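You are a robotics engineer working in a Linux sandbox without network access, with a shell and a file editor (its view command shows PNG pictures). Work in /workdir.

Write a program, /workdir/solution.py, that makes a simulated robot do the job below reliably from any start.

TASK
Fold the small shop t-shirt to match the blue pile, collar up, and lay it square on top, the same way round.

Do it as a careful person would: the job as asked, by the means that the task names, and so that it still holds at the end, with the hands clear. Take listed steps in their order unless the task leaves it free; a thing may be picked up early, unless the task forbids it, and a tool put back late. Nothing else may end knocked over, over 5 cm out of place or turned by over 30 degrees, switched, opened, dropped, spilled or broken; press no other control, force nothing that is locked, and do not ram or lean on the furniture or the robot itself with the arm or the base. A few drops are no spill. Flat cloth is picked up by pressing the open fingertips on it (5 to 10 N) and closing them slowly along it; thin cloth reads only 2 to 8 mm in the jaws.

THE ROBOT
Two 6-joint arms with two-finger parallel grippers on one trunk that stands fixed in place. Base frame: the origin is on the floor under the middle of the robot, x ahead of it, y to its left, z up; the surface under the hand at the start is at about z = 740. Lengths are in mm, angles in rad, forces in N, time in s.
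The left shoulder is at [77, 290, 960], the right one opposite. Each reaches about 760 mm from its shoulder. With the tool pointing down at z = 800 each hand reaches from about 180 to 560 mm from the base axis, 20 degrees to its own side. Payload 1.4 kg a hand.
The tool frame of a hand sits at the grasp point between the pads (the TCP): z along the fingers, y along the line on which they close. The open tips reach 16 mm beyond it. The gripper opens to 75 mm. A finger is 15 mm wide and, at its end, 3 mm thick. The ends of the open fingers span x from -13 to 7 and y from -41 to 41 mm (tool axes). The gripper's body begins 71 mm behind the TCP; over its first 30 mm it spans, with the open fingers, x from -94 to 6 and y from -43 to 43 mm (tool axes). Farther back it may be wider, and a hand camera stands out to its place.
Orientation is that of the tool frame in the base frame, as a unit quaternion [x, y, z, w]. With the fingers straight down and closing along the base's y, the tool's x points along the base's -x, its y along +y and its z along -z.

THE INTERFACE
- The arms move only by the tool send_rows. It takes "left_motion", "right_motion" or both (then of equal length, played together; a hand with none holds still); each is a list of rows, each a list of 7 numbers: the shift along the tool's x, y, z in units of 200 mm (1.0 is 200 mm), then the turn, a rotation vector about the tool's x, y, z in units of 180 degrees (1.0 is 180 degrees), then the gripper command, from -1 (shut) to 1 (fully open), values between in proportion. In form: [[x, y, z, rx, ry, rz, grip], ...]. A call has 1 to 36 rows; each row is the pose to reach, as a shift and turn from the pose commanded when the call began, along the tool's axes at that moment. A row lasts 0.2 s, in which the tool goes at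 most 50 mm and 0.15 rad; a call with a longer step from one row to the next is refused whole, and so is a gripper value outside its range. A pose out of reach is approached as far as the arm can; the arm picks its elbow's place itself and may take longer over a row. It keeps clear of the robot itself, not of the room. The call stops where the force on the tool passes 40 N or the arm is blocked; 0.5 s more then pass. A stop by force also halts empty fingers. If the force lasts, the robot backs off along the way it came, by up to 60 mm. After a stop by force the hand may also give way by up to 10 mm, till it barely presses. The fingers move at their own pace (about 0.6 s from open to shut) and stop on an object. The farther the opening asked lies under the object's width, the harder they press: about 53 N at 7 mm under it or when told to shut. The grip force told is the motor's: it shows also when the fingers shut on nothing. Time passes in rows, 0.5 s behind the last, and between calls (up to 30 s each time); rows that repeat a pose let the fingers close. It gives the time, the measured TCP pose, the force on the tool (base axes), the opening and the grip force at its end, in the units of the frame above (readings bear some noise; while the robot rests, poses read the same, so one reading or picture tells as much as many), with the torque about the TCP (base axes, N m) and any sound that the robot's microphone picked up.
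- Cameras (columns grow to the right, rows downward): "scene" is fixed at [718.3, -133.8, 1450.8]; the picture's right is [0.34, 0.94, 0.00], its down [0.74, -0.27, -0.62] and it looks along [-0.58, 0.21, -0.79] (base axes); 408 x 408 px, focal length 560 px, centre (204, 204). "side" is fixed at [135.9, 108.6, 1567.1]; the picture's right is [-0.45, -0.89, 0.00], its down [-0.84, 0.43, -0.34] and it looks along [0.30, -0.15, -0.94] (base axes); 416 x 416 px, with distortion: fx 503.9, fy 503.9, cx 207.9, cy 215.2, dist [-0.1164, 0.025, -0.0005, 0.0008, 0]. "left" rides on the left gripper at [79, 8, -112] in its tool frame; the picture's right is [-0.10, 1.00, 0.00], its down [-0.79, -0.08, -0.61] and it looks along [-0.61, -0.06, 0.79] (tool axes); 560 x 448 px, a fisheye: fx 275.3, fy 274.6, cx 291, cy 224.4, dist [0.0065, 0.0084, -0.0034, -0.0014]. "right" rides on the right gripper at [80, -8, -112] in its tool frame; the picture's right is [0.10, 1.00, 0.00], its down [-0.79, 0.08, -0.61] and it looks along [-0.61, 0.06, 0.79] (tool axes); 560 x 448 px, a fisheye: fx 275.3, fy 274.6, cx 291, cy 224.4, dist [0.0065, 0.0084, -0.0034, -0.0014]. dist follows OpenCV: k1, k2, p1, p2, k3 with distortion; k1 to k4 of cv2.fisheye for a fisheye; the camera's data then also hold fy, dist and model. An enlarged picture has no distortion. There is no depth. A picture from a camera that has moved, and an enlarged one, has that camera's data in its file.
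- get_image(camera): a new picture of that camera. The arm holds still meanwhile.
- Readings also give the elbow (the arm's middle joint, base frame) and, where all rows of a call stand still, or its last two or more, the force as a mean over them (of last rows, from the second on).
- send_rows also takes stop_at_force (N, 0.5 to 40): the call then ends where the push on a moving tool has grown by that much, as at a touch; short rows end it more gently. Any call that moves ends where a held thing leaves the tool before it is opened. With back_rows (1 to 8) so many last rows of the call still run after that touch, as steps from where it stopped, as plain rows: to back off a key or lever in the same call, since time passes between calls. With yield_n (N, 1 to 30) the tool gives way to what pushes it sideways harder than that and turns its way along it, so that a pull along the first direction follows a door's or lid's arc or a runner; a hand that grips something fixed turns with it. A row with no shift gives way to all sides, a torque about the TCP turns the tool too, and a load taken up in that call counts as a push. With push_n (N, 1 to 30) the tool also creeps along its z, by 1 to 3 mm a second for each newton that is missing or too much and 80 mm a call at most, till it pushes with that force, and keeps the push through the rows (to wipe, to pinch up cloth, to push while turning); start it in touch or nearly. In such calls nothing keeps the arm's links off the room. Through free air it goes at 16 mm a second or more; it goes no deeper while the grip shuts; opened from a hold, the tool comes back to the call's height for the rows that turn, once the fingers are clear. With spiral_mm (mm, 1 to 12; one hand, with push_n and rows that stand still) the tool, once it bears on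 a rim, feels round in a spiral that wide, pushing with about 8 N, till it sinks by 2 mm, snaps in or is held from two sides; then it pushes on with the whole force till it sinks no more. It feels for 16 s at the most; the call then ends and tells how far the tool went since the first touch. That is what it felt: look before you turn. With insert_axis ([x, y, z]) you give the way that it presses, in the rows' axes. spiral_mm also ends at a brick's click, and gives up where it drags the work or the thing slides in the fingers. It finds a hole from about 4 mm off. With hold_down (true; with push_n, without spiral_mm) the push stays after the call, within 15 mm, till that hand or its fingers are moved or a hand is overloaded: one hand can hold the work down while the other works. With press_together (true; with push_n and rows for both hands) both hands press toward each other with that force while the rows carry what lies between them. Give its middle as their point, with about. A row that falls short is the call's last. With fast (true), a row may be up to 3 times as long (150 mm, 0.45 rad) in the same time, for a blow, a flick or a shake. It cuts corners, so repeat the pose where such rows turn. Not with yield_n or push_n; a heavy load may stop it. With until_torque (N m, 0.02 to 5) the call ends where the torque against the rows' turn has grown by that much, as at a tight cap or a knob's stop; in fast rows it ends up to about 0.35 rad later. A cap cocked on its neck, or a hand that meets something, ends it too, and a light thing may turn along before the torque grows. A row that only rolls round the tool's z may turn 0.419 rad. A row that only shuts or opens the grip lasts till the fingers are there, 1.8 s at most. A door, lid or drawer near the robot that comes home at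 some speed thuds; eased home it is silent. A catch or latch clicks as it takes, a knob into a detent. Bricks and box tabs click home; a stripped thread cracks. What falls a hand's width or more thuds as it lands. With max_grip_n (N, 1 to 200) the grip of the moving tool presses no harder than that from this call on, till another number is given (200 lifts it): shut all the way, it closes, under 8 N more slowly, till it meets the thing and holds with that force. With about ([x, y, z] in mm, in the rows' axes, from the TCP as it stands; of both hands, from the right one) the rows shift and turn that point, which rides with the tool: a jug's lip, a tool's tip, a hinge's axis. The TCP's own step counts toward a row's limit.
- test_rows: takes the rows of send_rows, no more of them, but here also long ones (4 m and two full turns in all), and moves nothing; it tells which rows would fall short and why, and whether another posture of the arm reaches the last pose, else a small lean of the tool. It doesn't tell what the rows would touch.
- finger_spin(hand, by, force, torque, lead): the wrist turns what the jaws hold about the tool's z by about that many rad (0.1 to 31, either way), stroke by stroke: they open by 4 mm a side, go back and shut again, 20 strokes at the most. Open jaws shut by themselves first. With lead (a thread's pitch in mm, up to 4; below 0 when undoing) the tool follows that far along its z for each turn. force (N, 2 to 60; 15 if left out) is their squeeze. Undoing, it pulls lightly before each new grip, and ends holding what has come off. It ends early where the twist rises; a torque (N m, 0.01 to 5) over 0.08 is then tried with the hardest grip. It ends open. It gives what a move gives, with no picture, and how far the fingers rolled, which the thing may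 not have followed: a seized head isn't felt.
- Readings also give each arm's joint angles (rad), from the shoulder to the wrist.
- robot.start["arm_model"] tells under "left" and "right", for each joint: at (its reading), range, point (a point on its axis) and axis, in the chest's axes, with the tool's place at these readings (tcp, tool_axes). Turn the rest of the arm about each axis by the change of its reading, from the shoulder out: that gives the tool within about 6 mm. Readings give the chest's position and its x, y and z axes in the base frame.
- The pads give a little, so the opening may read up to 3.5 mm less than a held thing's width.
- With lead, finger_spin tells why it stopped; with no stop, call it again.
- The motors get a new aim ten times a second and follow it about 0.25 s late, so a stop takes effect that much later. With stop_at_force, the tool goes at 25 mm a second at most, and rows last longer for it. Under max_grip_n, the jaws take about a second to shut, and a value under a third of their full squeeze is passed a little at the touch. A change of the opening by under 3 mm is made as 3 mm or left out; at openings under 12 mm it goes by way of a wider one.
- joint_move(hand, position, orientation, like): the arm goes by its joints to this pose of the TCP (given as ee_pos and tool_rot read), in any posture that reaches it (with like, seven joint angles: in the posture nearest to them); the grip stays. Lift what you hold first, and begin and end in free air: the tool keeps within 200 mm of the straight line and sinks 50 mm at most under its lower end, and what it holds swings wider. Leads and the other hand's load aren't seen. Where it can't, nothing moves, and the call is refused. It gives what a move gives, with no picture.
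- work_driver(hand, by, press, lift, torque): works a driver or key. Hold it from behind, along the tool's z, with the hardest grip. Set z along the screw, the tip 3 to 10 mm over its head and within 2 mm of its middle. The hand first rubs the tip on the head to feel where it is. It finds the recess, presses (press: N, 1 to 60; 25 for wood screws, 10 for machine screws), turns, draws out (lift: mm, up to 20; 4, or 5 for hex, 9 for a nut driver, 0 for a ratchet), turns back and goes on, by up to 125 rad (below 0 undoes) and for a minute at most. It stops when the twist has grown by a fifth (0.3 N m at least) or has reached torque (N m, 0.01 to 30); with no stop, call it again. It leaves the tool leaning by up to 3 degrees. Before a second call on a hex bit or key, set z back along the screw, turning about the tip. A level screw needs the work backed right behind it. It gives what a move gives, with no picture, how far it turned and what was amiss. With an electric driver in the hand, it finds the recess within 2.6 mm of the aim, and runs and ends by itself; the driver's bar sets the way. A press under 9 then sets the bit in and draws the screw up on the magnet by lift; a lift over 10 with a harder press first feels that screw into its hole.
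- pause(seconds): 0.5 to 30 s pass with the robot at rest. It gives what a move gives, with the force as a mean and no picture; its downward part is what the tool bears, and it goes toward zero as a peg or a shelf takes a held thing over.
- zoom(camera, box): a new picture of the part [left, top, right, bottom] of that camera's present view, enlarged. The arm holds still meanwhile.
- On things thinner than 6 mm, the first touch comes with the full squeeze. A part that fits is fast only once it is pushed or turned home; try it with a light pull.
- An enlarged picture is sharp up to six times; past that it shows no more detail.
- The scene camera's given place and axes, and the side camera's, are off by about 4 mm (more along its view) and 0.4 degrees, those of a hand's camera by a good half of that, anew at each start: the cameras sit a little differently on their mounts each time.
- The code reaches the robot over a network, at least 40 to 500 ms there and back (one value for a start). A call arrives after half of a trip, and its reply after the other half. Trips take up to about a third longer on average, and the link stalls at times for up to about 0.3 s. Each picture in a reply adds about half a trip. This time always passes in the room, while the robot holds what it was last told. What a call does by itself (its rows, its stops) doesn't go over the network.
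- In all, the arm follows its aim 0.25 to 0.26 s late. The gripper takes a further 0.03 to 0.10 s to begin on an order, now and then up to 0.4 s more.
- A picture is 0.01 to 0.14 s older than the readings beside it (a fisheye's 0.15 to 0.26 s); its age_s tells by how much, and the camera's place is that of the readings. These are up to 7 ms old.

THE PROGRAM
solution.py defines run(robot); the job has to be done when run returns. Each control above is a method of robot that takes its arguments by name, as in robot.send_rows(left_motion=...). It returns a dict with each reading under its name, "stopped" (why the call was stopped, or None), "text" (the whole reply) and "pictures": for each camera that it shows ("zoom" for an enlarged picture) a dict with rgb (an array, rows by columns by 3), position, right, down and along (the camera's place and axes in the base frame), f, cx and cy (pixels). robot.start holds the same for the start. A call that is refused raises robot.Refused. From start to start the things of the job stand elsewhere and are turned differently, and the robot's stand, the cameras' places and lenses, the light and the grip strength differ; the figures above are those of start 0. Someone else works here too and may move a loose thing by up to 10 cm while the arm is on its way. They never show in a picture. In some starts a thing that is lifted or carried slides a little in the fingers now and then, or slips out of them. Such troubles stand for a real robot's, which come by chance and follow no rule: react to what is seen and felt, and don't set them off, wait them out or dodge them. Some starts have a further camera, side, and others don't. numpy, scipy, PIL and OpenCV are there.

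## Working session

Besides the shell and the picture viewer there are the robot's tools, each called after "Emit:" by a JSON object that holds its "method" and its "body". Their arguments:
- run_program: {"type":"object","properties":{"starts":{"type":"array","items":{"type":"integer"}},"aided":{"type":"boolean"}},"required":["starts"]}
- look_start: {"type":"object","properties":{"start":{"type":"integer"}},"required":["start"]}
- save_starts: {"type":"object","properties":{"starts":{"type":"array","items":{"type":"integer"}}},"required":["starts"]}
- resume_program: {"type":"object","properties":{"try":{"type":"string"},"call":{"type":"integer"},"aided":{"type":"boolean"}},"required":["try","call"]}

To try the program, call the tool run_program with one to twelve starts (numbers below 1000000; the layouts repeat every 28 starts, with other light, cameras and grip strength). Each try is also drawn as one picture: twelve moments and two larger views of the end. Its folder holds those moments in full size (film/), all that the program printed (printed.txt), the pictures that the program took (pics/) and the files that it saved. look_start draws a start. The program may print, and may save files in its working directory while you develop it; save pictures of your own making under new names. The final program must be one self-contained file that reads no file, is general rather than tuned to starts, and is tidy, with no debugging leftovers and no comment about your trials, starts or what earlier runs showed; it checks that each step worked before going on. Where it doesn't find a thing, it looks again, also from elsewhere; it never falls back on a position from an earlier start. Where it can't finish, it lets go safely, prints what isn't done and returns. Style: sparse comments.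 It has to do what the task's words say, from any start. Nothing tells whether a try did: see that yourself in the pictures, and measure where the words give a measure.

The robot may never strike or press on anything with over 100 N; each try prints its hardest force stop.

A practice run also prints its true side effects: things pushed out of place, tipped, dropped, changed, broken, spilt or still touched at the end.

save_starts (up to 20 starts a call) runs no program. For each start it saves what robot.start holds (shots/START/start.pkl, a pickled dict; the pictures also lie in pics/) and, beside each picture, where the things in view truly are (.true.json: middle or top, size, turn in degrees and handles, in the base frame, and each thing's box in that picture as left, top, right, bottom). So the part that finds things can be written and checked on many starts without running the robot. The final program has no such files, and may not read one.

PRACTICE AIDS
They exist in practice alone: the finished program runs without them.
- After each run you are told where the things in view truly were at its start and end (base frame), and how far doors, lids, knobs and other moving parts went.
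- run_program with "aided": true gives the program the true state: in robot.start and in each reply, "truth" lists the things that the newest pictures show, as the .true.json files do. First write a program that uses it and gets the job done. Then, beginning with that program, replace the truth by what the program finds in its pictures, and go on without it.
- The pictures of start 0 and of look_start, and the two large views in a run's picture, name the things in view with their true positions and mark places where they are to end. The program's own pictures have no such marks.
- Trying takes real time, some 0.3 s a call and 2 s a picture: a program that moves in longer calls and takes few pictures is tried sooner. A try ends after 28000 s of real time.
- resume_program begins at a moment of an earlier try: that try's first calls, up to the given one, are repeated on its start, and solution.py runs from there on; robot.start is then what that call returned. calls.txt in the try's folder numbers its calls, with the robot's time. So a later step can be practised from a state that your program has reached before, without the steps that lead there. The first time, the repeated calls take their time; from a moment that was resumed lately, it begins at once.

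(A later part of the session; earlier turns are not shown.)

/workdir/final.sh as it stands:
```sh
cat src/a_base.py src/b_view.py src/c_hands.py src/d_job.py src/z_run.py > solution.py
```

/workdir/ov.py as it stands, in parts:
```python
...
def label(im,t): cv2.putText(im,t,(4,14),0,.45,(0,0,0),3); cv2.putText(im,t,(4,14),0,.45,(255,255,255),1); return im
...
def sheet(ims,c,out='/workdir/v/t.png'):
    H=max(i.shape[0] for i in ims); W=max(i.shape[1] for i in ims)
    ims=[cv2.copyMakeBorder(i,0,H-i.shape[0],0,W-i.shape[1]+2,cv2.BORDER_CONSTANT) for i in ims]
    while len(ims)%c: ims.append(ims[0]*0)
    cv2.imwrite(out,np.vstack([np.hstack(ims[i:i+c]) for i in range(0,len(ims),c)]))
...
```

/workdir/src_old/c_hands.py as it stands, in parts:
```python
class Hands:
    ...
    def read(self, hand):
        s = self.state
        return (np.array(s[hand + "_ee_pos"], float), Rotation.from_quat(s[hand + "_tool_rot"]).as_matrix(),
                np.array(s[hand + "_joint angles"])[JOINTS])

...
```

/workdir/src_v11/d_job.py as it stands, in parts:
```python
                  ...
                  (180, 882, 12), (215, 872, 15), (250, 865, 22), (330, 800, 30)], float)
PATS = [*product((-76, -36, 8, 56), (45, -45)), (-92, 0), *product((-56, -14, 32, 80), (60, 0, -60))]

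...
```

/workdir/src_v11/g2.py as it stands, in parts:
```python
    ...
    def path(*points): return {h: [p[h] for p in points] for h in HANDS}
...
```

View /workdir/v/t.png

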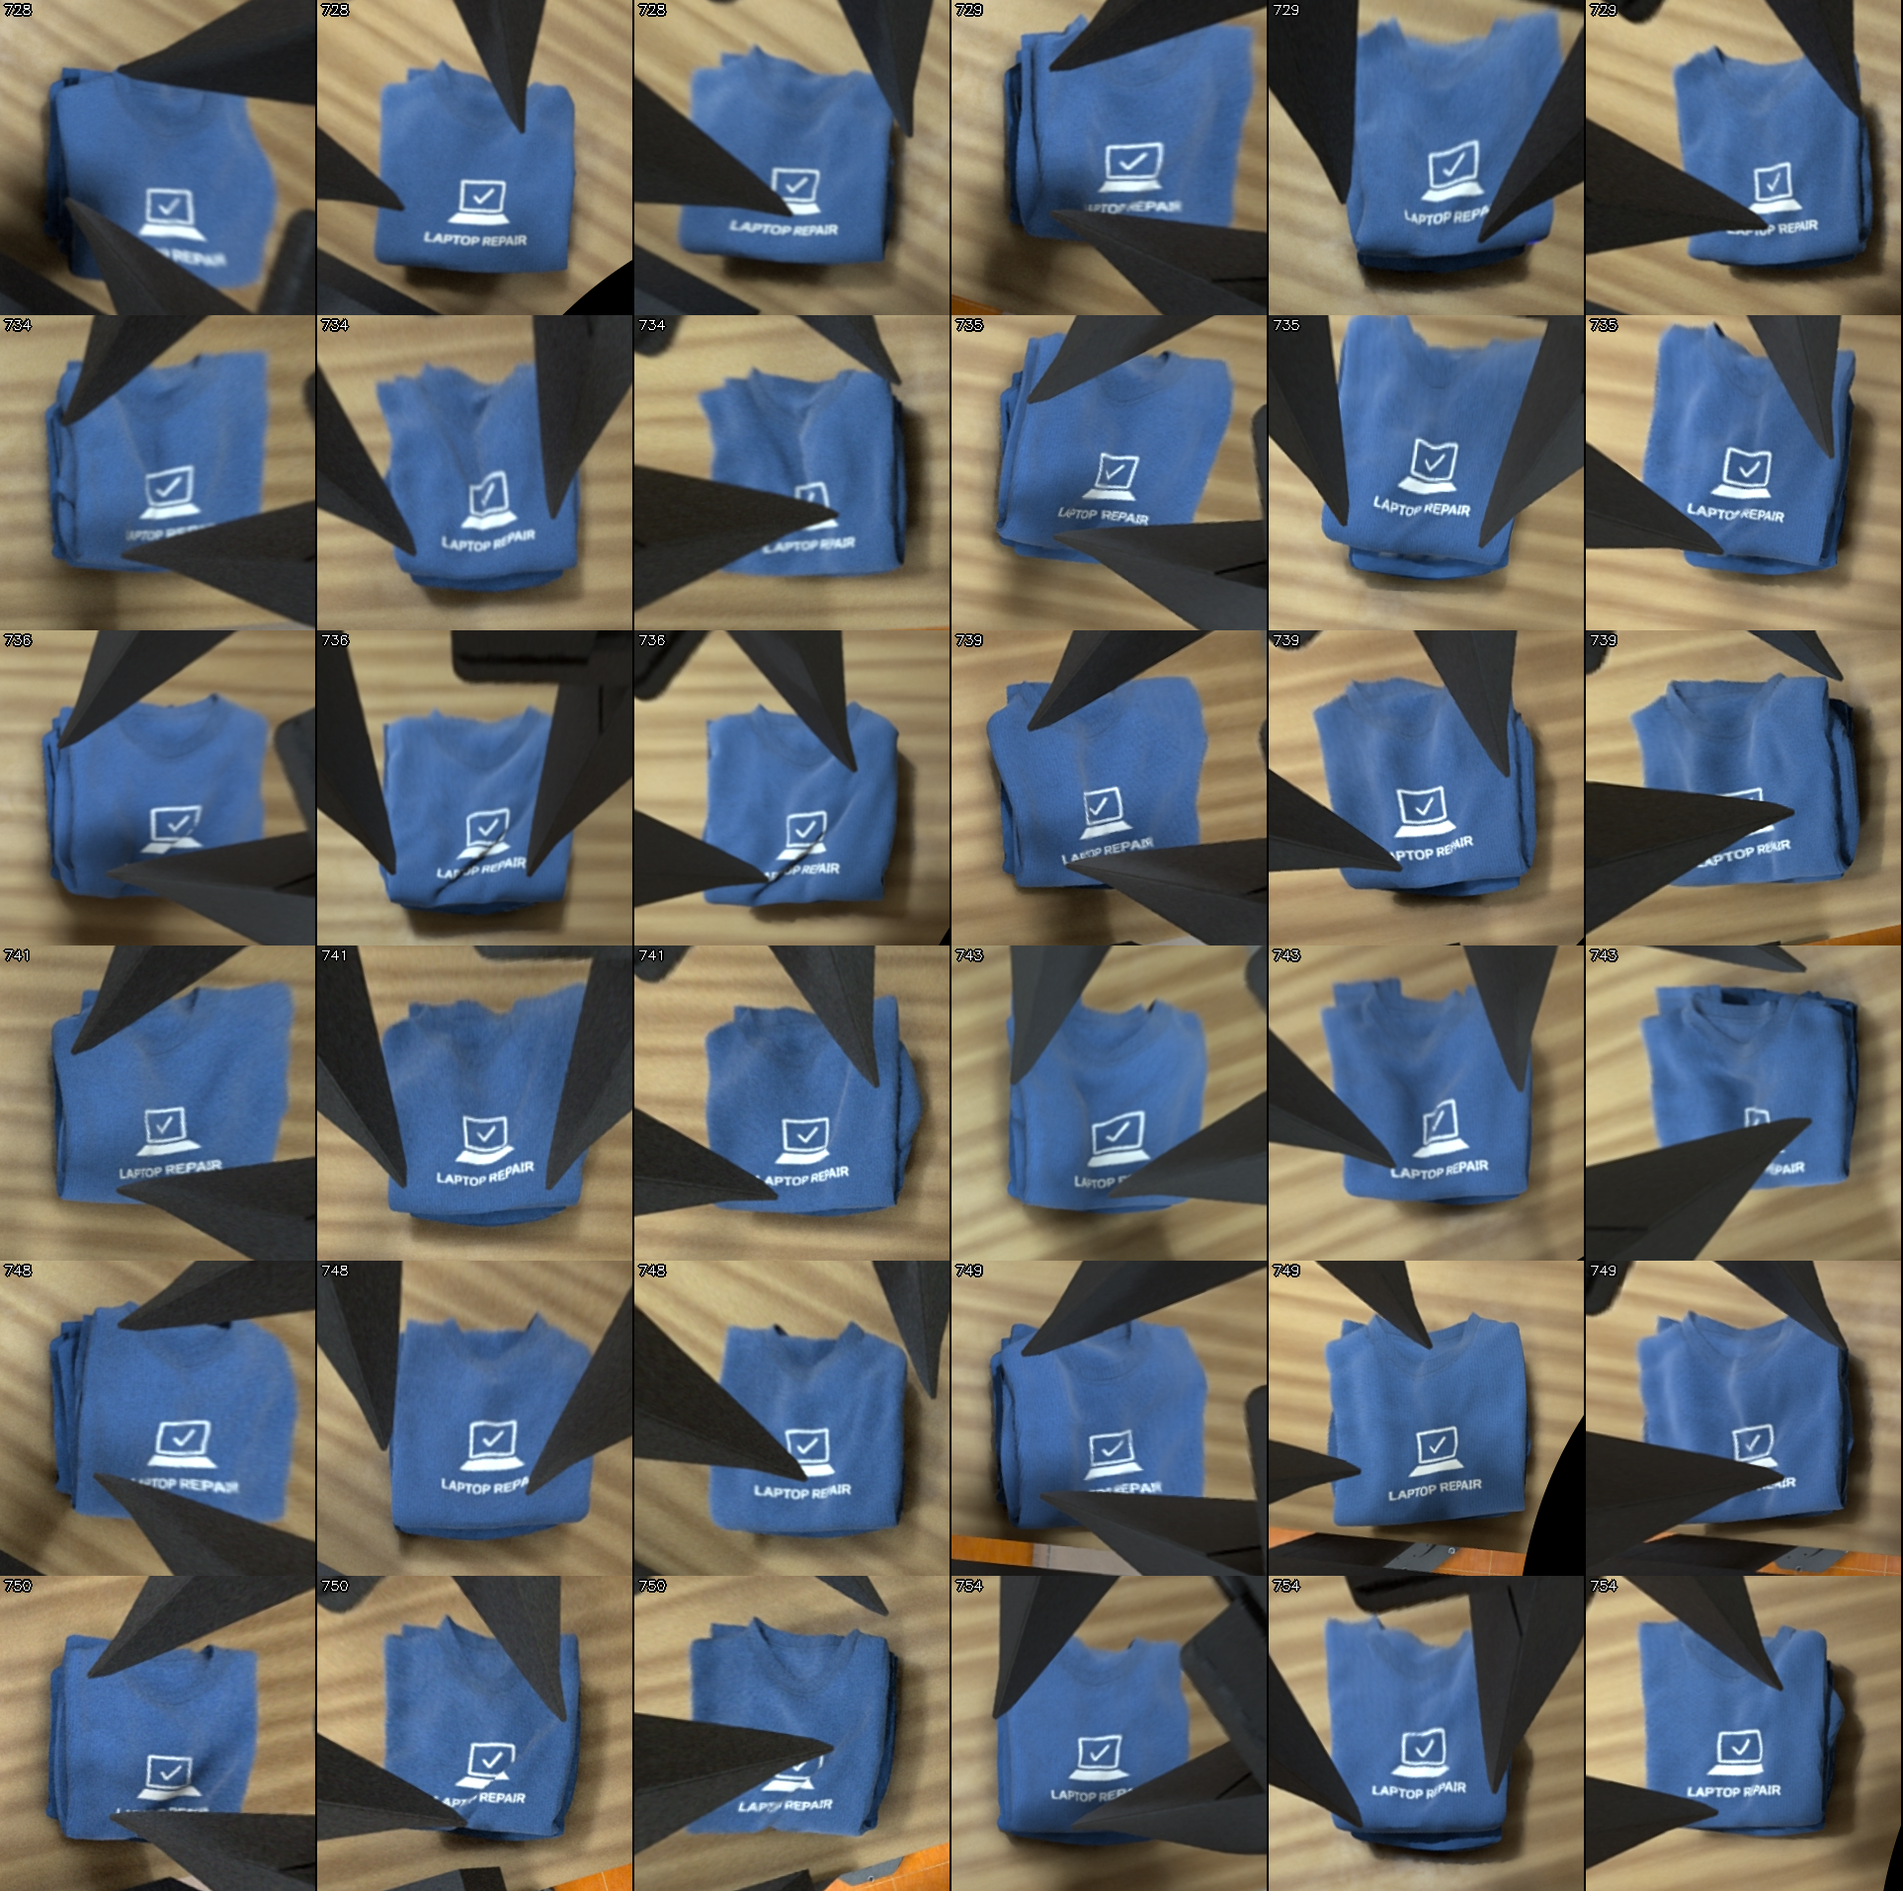

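```bash
cd /workdir && ls runs/087_start741/pics/*.png | xargs -n1 basename | sort -n | tr '\n' ' '; echo; ls runs/087_start754/pics/*.png | xargs -n1 basename | sort -n | tr '\n' ' '; python3 - <<'EOF'
from ov import *
ims=[]
for n in (741,754):
    fs=sorted([f for f in glob.glob(f'runs/087_start{n}/pics/*.png') if 'left' in f or 'right' in f],key=lambda f:int(os.path.basename(f).split('_')[0]))
    k=len(fs)
    sel=fs[-24:-22]+fs[-17:-6:2][:4]+fs[-6:-3]+fs[-1:]
    for f in sel:
        im=cv2.imread(f); ims.append(label(cv2.resize(im[20:400,60:500],(396,342)),f'{n} '+os.path.basename(f)))
sheet(ims,5)
EOF
```

```text
000_left.png 000_right.png 000_scene.png 000_side.png 001_left.png 002_right.png 004_left.png 005_right.png 008_left.png 009_right.png 012_left.png 013_right.png 015_left.png 016_right.png 017_scene.png 018_side.png 022_right.png 037_left.png 038_right.png 039_scene.png 040_side.png 044_right.png 062_left.png 063_right.png 064_scene.png 065_side.png 069_left.png 082_left.png 083_right.png 084_scene.png 085_side.png 089_left.png 105_left.png 106_right.png 107_scene.png 108_side.png 129_left.png 130_right.png 131_scene.png 132_side.png 134_left.png 135_right.png 145_left.png 146_right.png 147_scene.png 148_side.png 150_left.png 151_right.png 152_scene.png 153_side.png 164_right.png 166_right.png 168_right.png 170_left.png 171_right.png 172_scene.png 173_side.png 190_left.png 191_right.png 192_scene.png 193_side.png 210_left.png 212_right.png 213_scene.png 214_side.png 230_left.png 231_right.png 232_scene.png 233_side.png 235_right.png 237_right.png 239_right.png 243_right.png 244_left.png 245_scene.png 246_side.png 258_left.png 259_scene.png 260_side.png 340_right.png 342_right.png 344_right.png 
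000_left.png 000_right.png 000_scene.png 000_side.png 001_left.png 002_right.png 004_left.png 005_right.png 008_left.png 009_right.png 012_left.png 013_right.png 015_left.png 016_right.png 017_scene.png 018_side.png 022_right.png 034_left.png 035_right.png 036_scene.png 037_side.png 041_right.png 055_left.png 056_right.png 057_scene.png 058_side.png 062_left.png 076_left.png 077_right.png 078_scene.png 079_side.png 083_left.png 100_left.png 101_right.png 102_scene.png 103_side.png 121_left.png 122_right.png 123_scene.png 124_side.png 126_left.png 127_right.png 138_left.png 139_right.png 140_scene.png 141_side.png 143_left.png 144_right.png 145_scene.png 146_side.png 158_right.png 160_right.png 162_right.png 165_left.png 166_right.png 167_scene.png 168_side.png 185_left.png 186_right.png 187_scene.png 188_side.png 206_left.png 207_right.png 208_scene.png 209_side.png 226_left.png 227_right.png 228_scene.png 229_side.png 232_right.png 234_right.png 237_right.png 240_right.png 241_left.png 242_scene.png 243_side.png 254_left.png 255_scene.png 256_side.png 337_right.png 339_right.png 341_right.png 
```

View /workdir/v/t.png

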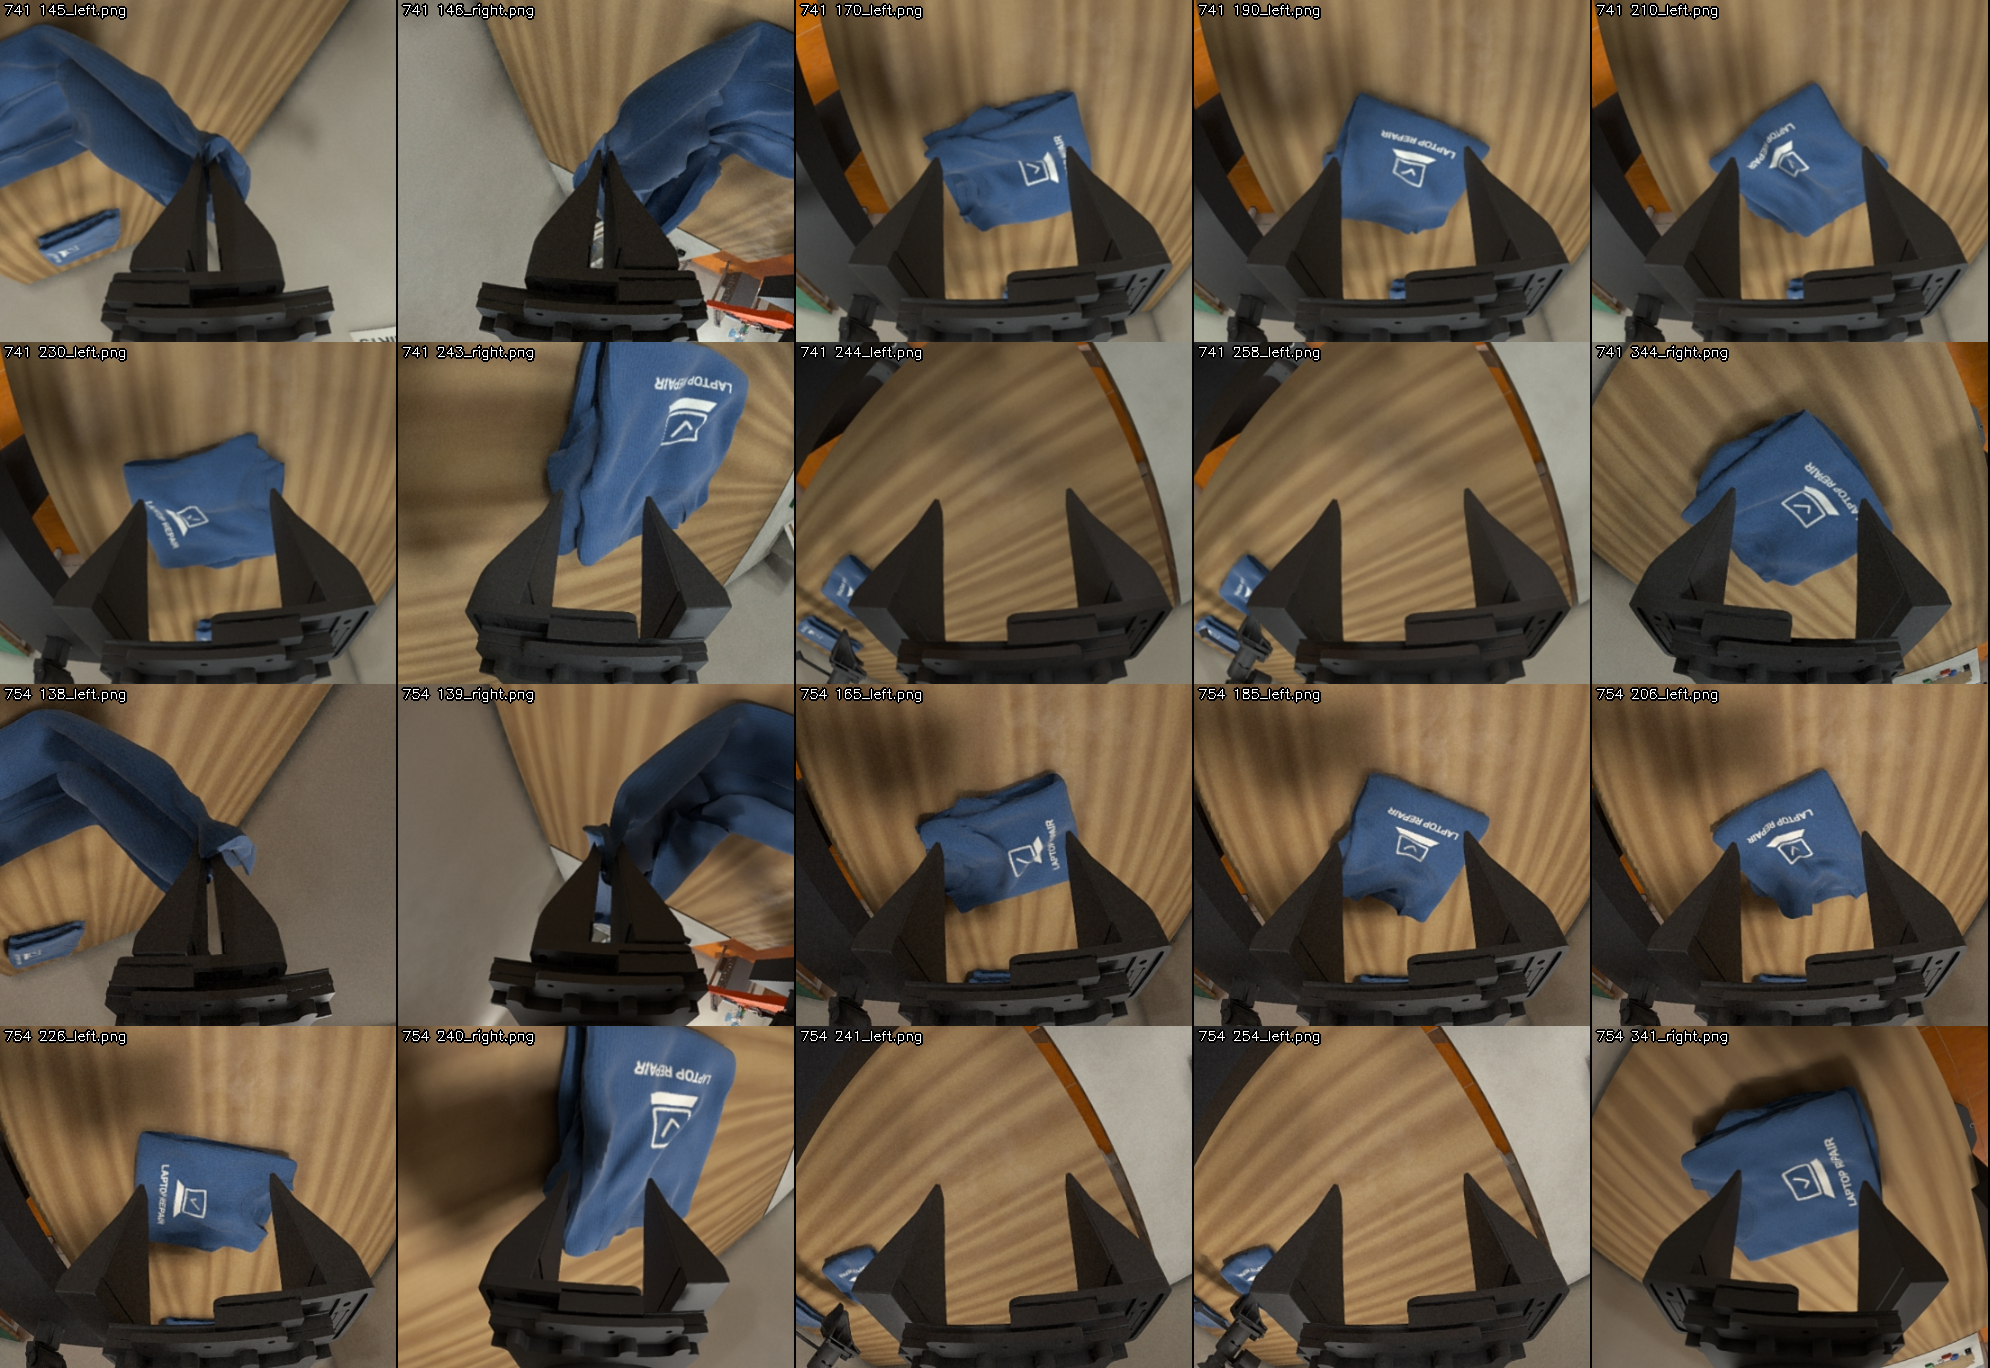

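```bash
cd /workdir && diff src_v9/d_job.py src_v10/d_job.py | head -60; diff src_v8/d_job.py src_v9/d_job.py | head -50; cat slv.py; for r in 076 077 078; do python3 slv.py $r | cut -c1-150; done; python3 - <<'EOF'
import numpy as np
D={700:((315,-358),-66,[(335,-371),(320,-316)]),702:((337,-343),-64,[(344,-311),(372,-374)]),703:((461,-396),-114,[(459,-448),(492,-356)]),704:((471,-547),-103,[(514,-531),(481,-580)]),705:((363,-359),-81,[(385,-323),(394,-378)]),714:((416,-458),-61,[(478,-505),(398,-411)]),718:((316,-443),-77,[(370,-506),(359,-394)]),719:((527,-426),-108,[(519,-486),(545,-391)]),723:((333,-502),-74,[(358,-470),(371,-537)]),724:((371,-389),-81,[(383,-470),(390,-409)]),725:((502,-415),-118,[(500,-472),(520,-382)]),727:((504,-424),-115,[(508,-505),(529,-458)])}
for k,(p,y,sl) in D.items():
    a=np.radians(y+90); R=np.array([[np.cos(a),-np.sin(a)],[np.sin(a),np.cos(a)]]); print(k,((np.array(sl)-p)@R).round().ravel())
EOF
```

```text
15,16c15,16
< SWING = (285, -4, 188, 22), (228, -16, 190, 12), (174, -26, 172, 5)
< DESCENT = (128, -26, 139, 0), (89, -17, 95, 0), (67, -4, 48, 0), (LANDING, 0, 18, 0)
---
> SWING = (285, -3, 188, 22), (228, -13, 190, 12), (174, -21, 172, 5)
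> DESCENT = (128, -21, 139, 0), (89, -12, 95, 0), (67, 0, 48, 0), (LANDING, 0, 18, 0)
252c252
<             F = Frame(F(0, -6), F.angle)  # towing will shift the top layer the other way
---
>             F = Frame(F(0, -8), F.angle)  # towing will shift the top layer the other way
313c313
<         over = min(self.nearest, near[-1] - 15) - min(near)
---
>         over = min(self.nearest - 25, near[-1] - 40) - min(near)
319c319,322
<         return min((self.tow(start, np.array([u, -68]))[1] + ((u + 20) / 60) ** 2, u) for u in range(-55, 21, 15))
---
>         def cost(u):
>             cramped = max(312 - start(u, -115)[0], 0)  # the hand's camera comes near the trunk
>             return self.tow(start, np.array([u, -68]))[1] + (u / 30) ** 2 + (cramped / 15) ** 2
>         return min((cost(u), u) for u in range(-40, 21, 10))
324,325c327,328
<             awkward = max(370 - F.origin[0], self.arms["right"].distance(F(0, -100)) - 485, 0)
<             return self.towing_spot(F)[0] + (awkward / 45) ** 2 + (np.linalg.norm(F.origin - here) / 500) ** 2
---
>             far = max(self.arms["right"].distance(F(0, -100)) - 485, 0)
>             return self.towing_spot(F)[0] + (far / 45) ** 2 + (np.linalg.norm(F.origin - here) / 500) ** 2
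327c330
<                     for u in range(-120, 241, 30) for v in (320, 360, 400) for angle in (-24, -12, 0)), key=cost)
---
>                     for u in range(-120, 241, 30) for v in (320, 360, 400) for angle in (-36, -24, -12, 0)), key=cost)
13,14c13,16
< SWING = (285, 188, 22), (228, 192, 12), (172, 174, 5)
< DESCENT = (126, 140, 0), (88, 95, 0), (67, 48, 0)
---
> # The shoulders' taut arc over the fold; the hands draw together so that the hanging sleeves come down inside.
> LIFT = (332, 0, 228, 35), (335, 0, 178, 30)
> SWING = (285, -4, 188, 22), (228, -16, 190, 12), (174, -26, 172, 5)
> DESCENT = (128, -26, 139, 0), (89, -17, 95, 0), (67, -4, 48, 0), (LANDING, 0, 18, 0)
17c19
< AIM = (7, -6)
---
> AIM = (9, -4)
30,32c32,34
<     """Paths of both hands, side by side, through points of (u, height over the table, lean[, opening])."""
<     return {h: [(frame(u, apart * SIDE[h], TABLE + z), sideways(h, frame.angle, 30, lean), *opening)
<                 for u, z, lean, *opening in points] for h in HANDS}
---
>     """Paths of both hands, side by side, through points of (u, spread, height over the table, lean[, opening])."""
>     return {h: [(frame(u, (apart + spread) * SIDE[h], TABLE + z), sideways(h, frame.angle, 30, lean), *opening)
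>                 for u, spread, z, lean, *opening in points] for h in HANDS}
246,247c248
<             self.carry(abreast(F, apart, (u + 5, 60, 15), (max(u + 20, (u + 320) / 2), 150, 25),
<                                (332, 228, 35), (335, 178, 30)), rest=1)
---
>             self.carry(abreast(F, apart, (u + 5, 0, 60, 15), (max(u + 20, (u + 320) / 2), 0, 150, 25), *LIFT), rest=1)
252c253
<             self.carry(abreast(F, apart, *DESCENT, (LANDING, 18, 0)), rest=1)
---
>             self.carry(abreast(F, apart, *DESCENT), rest=1)
254c255
<             H.follow(abreast(S, apart, (SHOULDER - 40, 140, 15), (SHOULDER, 15, 0)), 120)
---
>             H.follow(abreast(S, apart, (SHOULDER - 40, 0, 140, 15), (SHOULDER, 0, 15, 0)), 120)
266,268c267,269
<             H.follow(abreast(F, apart, (LANDING, 18, 0, 30)), rest=2)
<             H.follow(abreast(F, apart + 32, (LANDING, 85, 0)), 100, rest=3)
<             H.follow(abreast(F, apart + 32, (LANDING, 85, 0, 0)), rest=2)
---
>             H.follow(abreast(F, apart, (LANDING, 0, 18, 0, 30)), rest=2)
>             H.follow(abreast(F, apart, (LANDING, 32, 85, 0)), 100, rest=3)
>             H.follow(abreast(F, apart, (LANDING, 32, 85, 0, 0)), rest=2)
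271c272
<             H.follow(abreast(F, apart, (LANDING, 18, 0)), 100)
---
>             H.follow(abreast(F, apart, (LANDING, 0, 18, 0)), 100)
274c275
<         H.follow(abreast(F, apart + 5, (115, 80, 10), (115, 46, 10)), 120)
---
>         H.follow(abreast(F, apart, (115, 5, 80, 10), (115, 5, 46, 10)), 120)
276c277
from ov import *
def measure(t):
    c = np.array(t["corners"])[:, :2]; neck = np.array(t["neck"][:2]); mid = c.mean(0)
    m = (c + np.roll(c, -1, 0)) / 2; k = np.linalg.norm(m - neck, axis=1).argmin()
    return Frame(mid, heading(m[k] - m[k - 2]))
for run in sys.argv[1:]:
  for d in sorted(glob.glob(f'runs/{run}_*')):
    R=pickle.load(open(d+'/rec.pkl','rb')); name=os.path.basename(d); out=name[-3:]
    t=[r for r in R if r['tag']=='5'][-1]['truth']['shirt']; out+=' strip '+str(state(name,5)['shirt'].local(np.array(t['own_corners'][2:])).round().astype(int).ravel())
    for tag,i in (('9',0),('9',-1),('12',-1)):
        t=[r for r in R if r['tag']==tag][i]['truth']['shirt']; out+=' '+str(measure(t).local(np.array(t['own_corners'][2:])).round().astype(int).ravel())
    print(out)
645 strip [389 -32 390  47] [ 44 -25  24 113] [ 45 -26  25 110] [ 48 -26  33 117]
647 strip [393 -40 382  37] [ 43 -70  28  79] [ 47 -70  25  80] [ 44 -74  20  88]
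648 strip [385 -33 380  46] [ 13 -72  24  64] [ 19 -71  20  62] [  19 -111   35   64]
651 strip [384 -38 403  34] [ 34 -47  39  24] [ 37 -49  37  26] [ 34 -61  41  20]
652 strip [388 -56 378  19] [  18 -124   36   42] [  19 -125   23   43] [  0 -92  33  48]
656 strip [376 -54 380  34] [ 53  30  11 -30] [ 48  28  12 -31] [ 54  26  16 -19]
657 strip [389 -40 381  44] [ 41 -60  46 -21] [ 47 -64  45 -21] [ 39 -76  43 -23]
659 strip [373 -44 379  43] [ 27 -68 -10  89] [ 33 -75 -14  95] [ 22 -94 -10 102]
660 strip [391 -49 381  36] [ 33 -43  14 -18] [ 39 -44  24 -16] [ 38 -58  25 -23]
663 strip [389 -42 384  26] [ 11 -96  13  96] [ 14 -93   5  97] [   3 -120   12  100]
669 strip [397 -56 387  56] [ 24 -84   8 -47] [ 29 -91  19 -46] [  21 -105   17  -55]
671 strip [398 -39 390  41] [ 18 -86  21  43] [ 21 -86  19  44] [ 23 -91  24  50]
645 strip [390 -43 383  39] [ 30  41 -22   6] [ 35  38 -17   3] [42 31 -8  4]
648 strip [384 -48 377  44] [  9  38   2 -30] [  7  34   8 -32] [ 17  26   8 -38]
652 strip [396 -53 375  19] [ 21  25 -14 -20] [ 14  28  -7 -21] [ 25  28  -1 -20]
663 strip [390 -43 385  39] [ 18 -76  32  40] [ 19 -75  28  43] [ 15 -87  32  39]
669 strip [390 -52 377  42] [ 24 -56   7 -46] [ 28 -61  18 -50] [ 20 -65  15 -50]
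671 strip [396 -45 379  43] [ 18  48   4 -44] [ 21  44  12 -43] [ 25  36   9 -51]
672 strip [387 -52 380  36] [ 10 -81   0  -7] [ 12 -82   5  -7] [  3 -96   8 -12]
674 strip [389 -45 375  41] [ 33  33 -33 -29] [ 45  32  -9 -33] [ 58  17 -12 -36]
677 strip [380 -48 382  35] [ 27 -29   3 -36] [ 26 -36   7 -35] [ 29 -45   9 -39]
686 strip [377 -38 379  45] [ -4 -63  16  45] [ -8 -67  21  41] [ -3 -73  31  50]
690 strip [389 -42 390  56] [ 33  12  20 -51] [ 30   7  20 -50] [ 32  -2  22 -50]
694 strip [377 -50 381  25] [ 26   9  12 -12] [ 28   9  16 -11] [ 28   7  15 -11]
672 strip [385 -50 386  35] [ 15 -62  22 -11] [ 13 -66  29 -14] [ 20 -76  44  -6]
673 strip [393 -37 374  25] [38 13 -6 -3] [40 15 -5 -5] [40 15 -3 -6]
674 strip [386 -43 370  29] [ 53  -5  -6 -29] [ 46  -9 -11 -31] [ 46  -8   0 -36]
677 strip [382 -52 374  38] [ 36 -16 -18   0] [ 37 -17 -12  -5] [ 34 -16 -16  -6]
682 strip [392 -46 390  47] [ 21 -31  18 -30] [ 25 -29  28 -28] [ 23 -39  24 -36]
686 strip [379 -37 378  38] [ -4 -17  14  42] [ -2 -20  22  40] [  7 -27  31  40]
689 strip [396 -38 392  55] [ 53  -7  18 -44] [ 53  -6  20 -45] [ 54  -9  24 -47]
690 strip [390 -47 386  47] [ 13  31  -2 -28] [ 15  26   0 -27] [ 12  28   4 -26]
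693 strip [381 -54 370  31] [ 38 -35  35  52] [ 43 -31  35  60] [ 33 -55  46  57]
695 strip [407 -44 394  40] [ 54  28   6 -31] [ 47  34  14 -27] [ 50  18  12 -34]
696 strip [389 -51 378  31] [ 48  34 -35   8] [ 46  31 -40  11] [ 46  27 -35  19]
697 strip [379 -43 385  52] [ 25 -71  10 -44] [ 31 -73  25 -41] [ 26 -83  25 -47]
700 [ 13. -20.  22.  36.]
702 [ 20.  26.  18. -43.]
703 [ 19. -48.  12.  49.]
704 [ 38.  25.  17. -30.]
705 [ 27.  32.  28. -24.]
714 [ 31. -71.   7.  50.]
718 [ 38. -74.  53.  38.]
719 [ 11. -60.   6.  39.]
723 [ 33.  24.  27. -44.]
724 [ -1. -82.  16. -23.]
725 [ 25. -51.   0.  38.]
727 [ 38. -72.  37. -20.]
```

```bash
cd /workdir && for r in 076 077 078; do echo $r; for d in runs/${r}_*; do grep -m1 "^   true" $d/log.txt | sed -E 's/.*size ([0-9]+x[0-9]+).* z ([0-9]+) top ([0-9]+)/\1 z\2 t\3/' | tr '\n' ';'; done; echo; done; python3 st.py 077 packet; cp v/t.png v/a.png; python3 st.py 078 packet; python3 -c "
import cv2,numpy as np
a,b=cv2.imread('v/a.png'),cv2.imread('v/t.png'); cv2.imwrite('v/t.png',cv2.resize(np.hstack([a,b]),None,fx=.65,fy=.65,interpolation=cv2.INTER_AREA))"
```

```text
076
219x215 z753 t777;226x206 z752 t775;222x193 z755 t790;227x223 z751 t775;220x199 z753 t781;223x198 z753 t784;217x212 z752 t780;228x197 z754 t786;220x213 z751 t773;218x218 z752 t780;216x189 z754 t783;230x203 z753 t777;
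077
221x207 z753 t778;222x203 z753 t782;227x191 z754 t781;222x217 z752 t782;216x192 z754 t787;218x205 z752 t793;223x199 z752 t785;220x201 z754 t782;225x203 z753 t776;230x202 z753 t779;222x207 z752 t785;224x204 z753 t783;
078
222x197 z753 t782;216x201 z753 t782;220x202 z753 t784;220x210 z753 t784;216x205 z753 t783;230x213 z754 t782;220x209 z753 t810;217x199 z755 t789;212x200 z754 t784;223x196 z753 t782;223x197 z753 t779;225x195 z753 t786;
```

View /workdir/v/t.png

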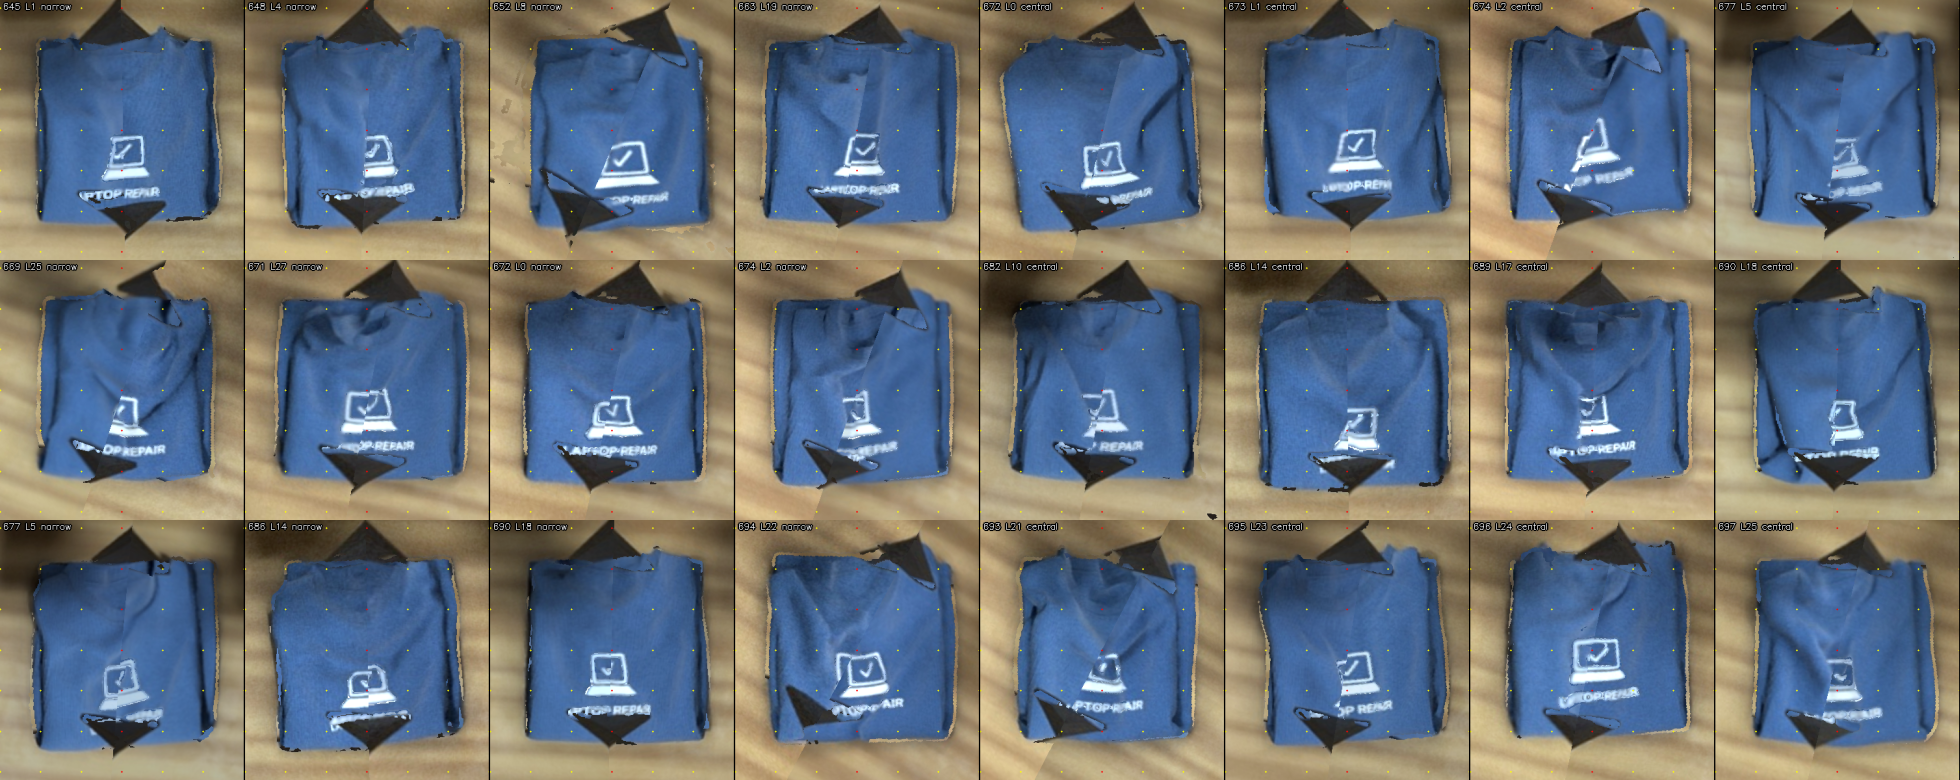

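```bash
cd /workdir && python3 - <<'EOF'
def sub(f,a,b):
    s=open(f).read(); assert s.count(a)==1,(f,a,s.count(a)); open(f,'w').write(s.replace(a,b))
sub('src/d_job.py','SWING = (285, -3, 188, 22), (228, -13, 190, 12), (174, -21, 172, 5)','SWING = (285, -4, 188, 22), (228, -16, 190, 12), (174, -26, 172, 5)')
sub('src/d_job.py','DESCENT = (128, -21, 139, 0), (89, -12, 95, 0), (67, 0, 48, 0),','DESCENT = (128, -26, 139, 0), (89, -17, 95, 0), (67, -4, 48, 0),')
sub('src/d_job.py','(60, 0, -60))]','(60, -22, -60))]')
EOF
python3 build.py f1; for s in 0 21; do python3 dry.py $s > /tmp/dry$s.txt 2>&1 & done; wait; grep -E ">>|FAILED|Error|^-- 12" /tmp/dry0.txt /tmp/dry21.txt | cut -c1-110; sh final.sh && cp solution.py final_088.py && diff final_087.py solution.py
```

```text
/tmp/dry0.txt:-- 12 call 215 t=395/10 pics 0 shirt (50,-35)@8.7 packet (302,66)@23.0 pile (320,-361)@23.0
/tmp/dry21.txt:-- 12 call 224 t=411/14 pics 0 shirt (42,-96)@20.6 packet (320,72)@366.0 pile (332,-329)@6.0
655,656c655,656
< SWING = (285, -3, 188, 22), (228, -13, 190, 12), (174, -21, 172, 5)
< DESCENT = (128, -21, 139, 0), (89, -12, 95, 0), (67, 0, 48, 0), (LANDING, 0, 18, 0)
---
> SWING = (285, -4, 188, 22), (228, -16, 190, 12), (174, -26, 172, 5)
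> DESCENT = (128, -26, 139, 0), (89, -17, 95, 0), (67, -4, 48, 0), (LANDING, 0, 18, 0)
663c663
< PATS = [*product((-76, -36, 8, 56), (45, -45)), (-92, 0), *product((-56, -14, 32, 80), (60, 0, -60))]
---
> PATS = [*product((-76, -36, 8, 56), (45, -45)), (-92, 0), *product((-56, -14, 32, 80), (60, -22, -60))]
```

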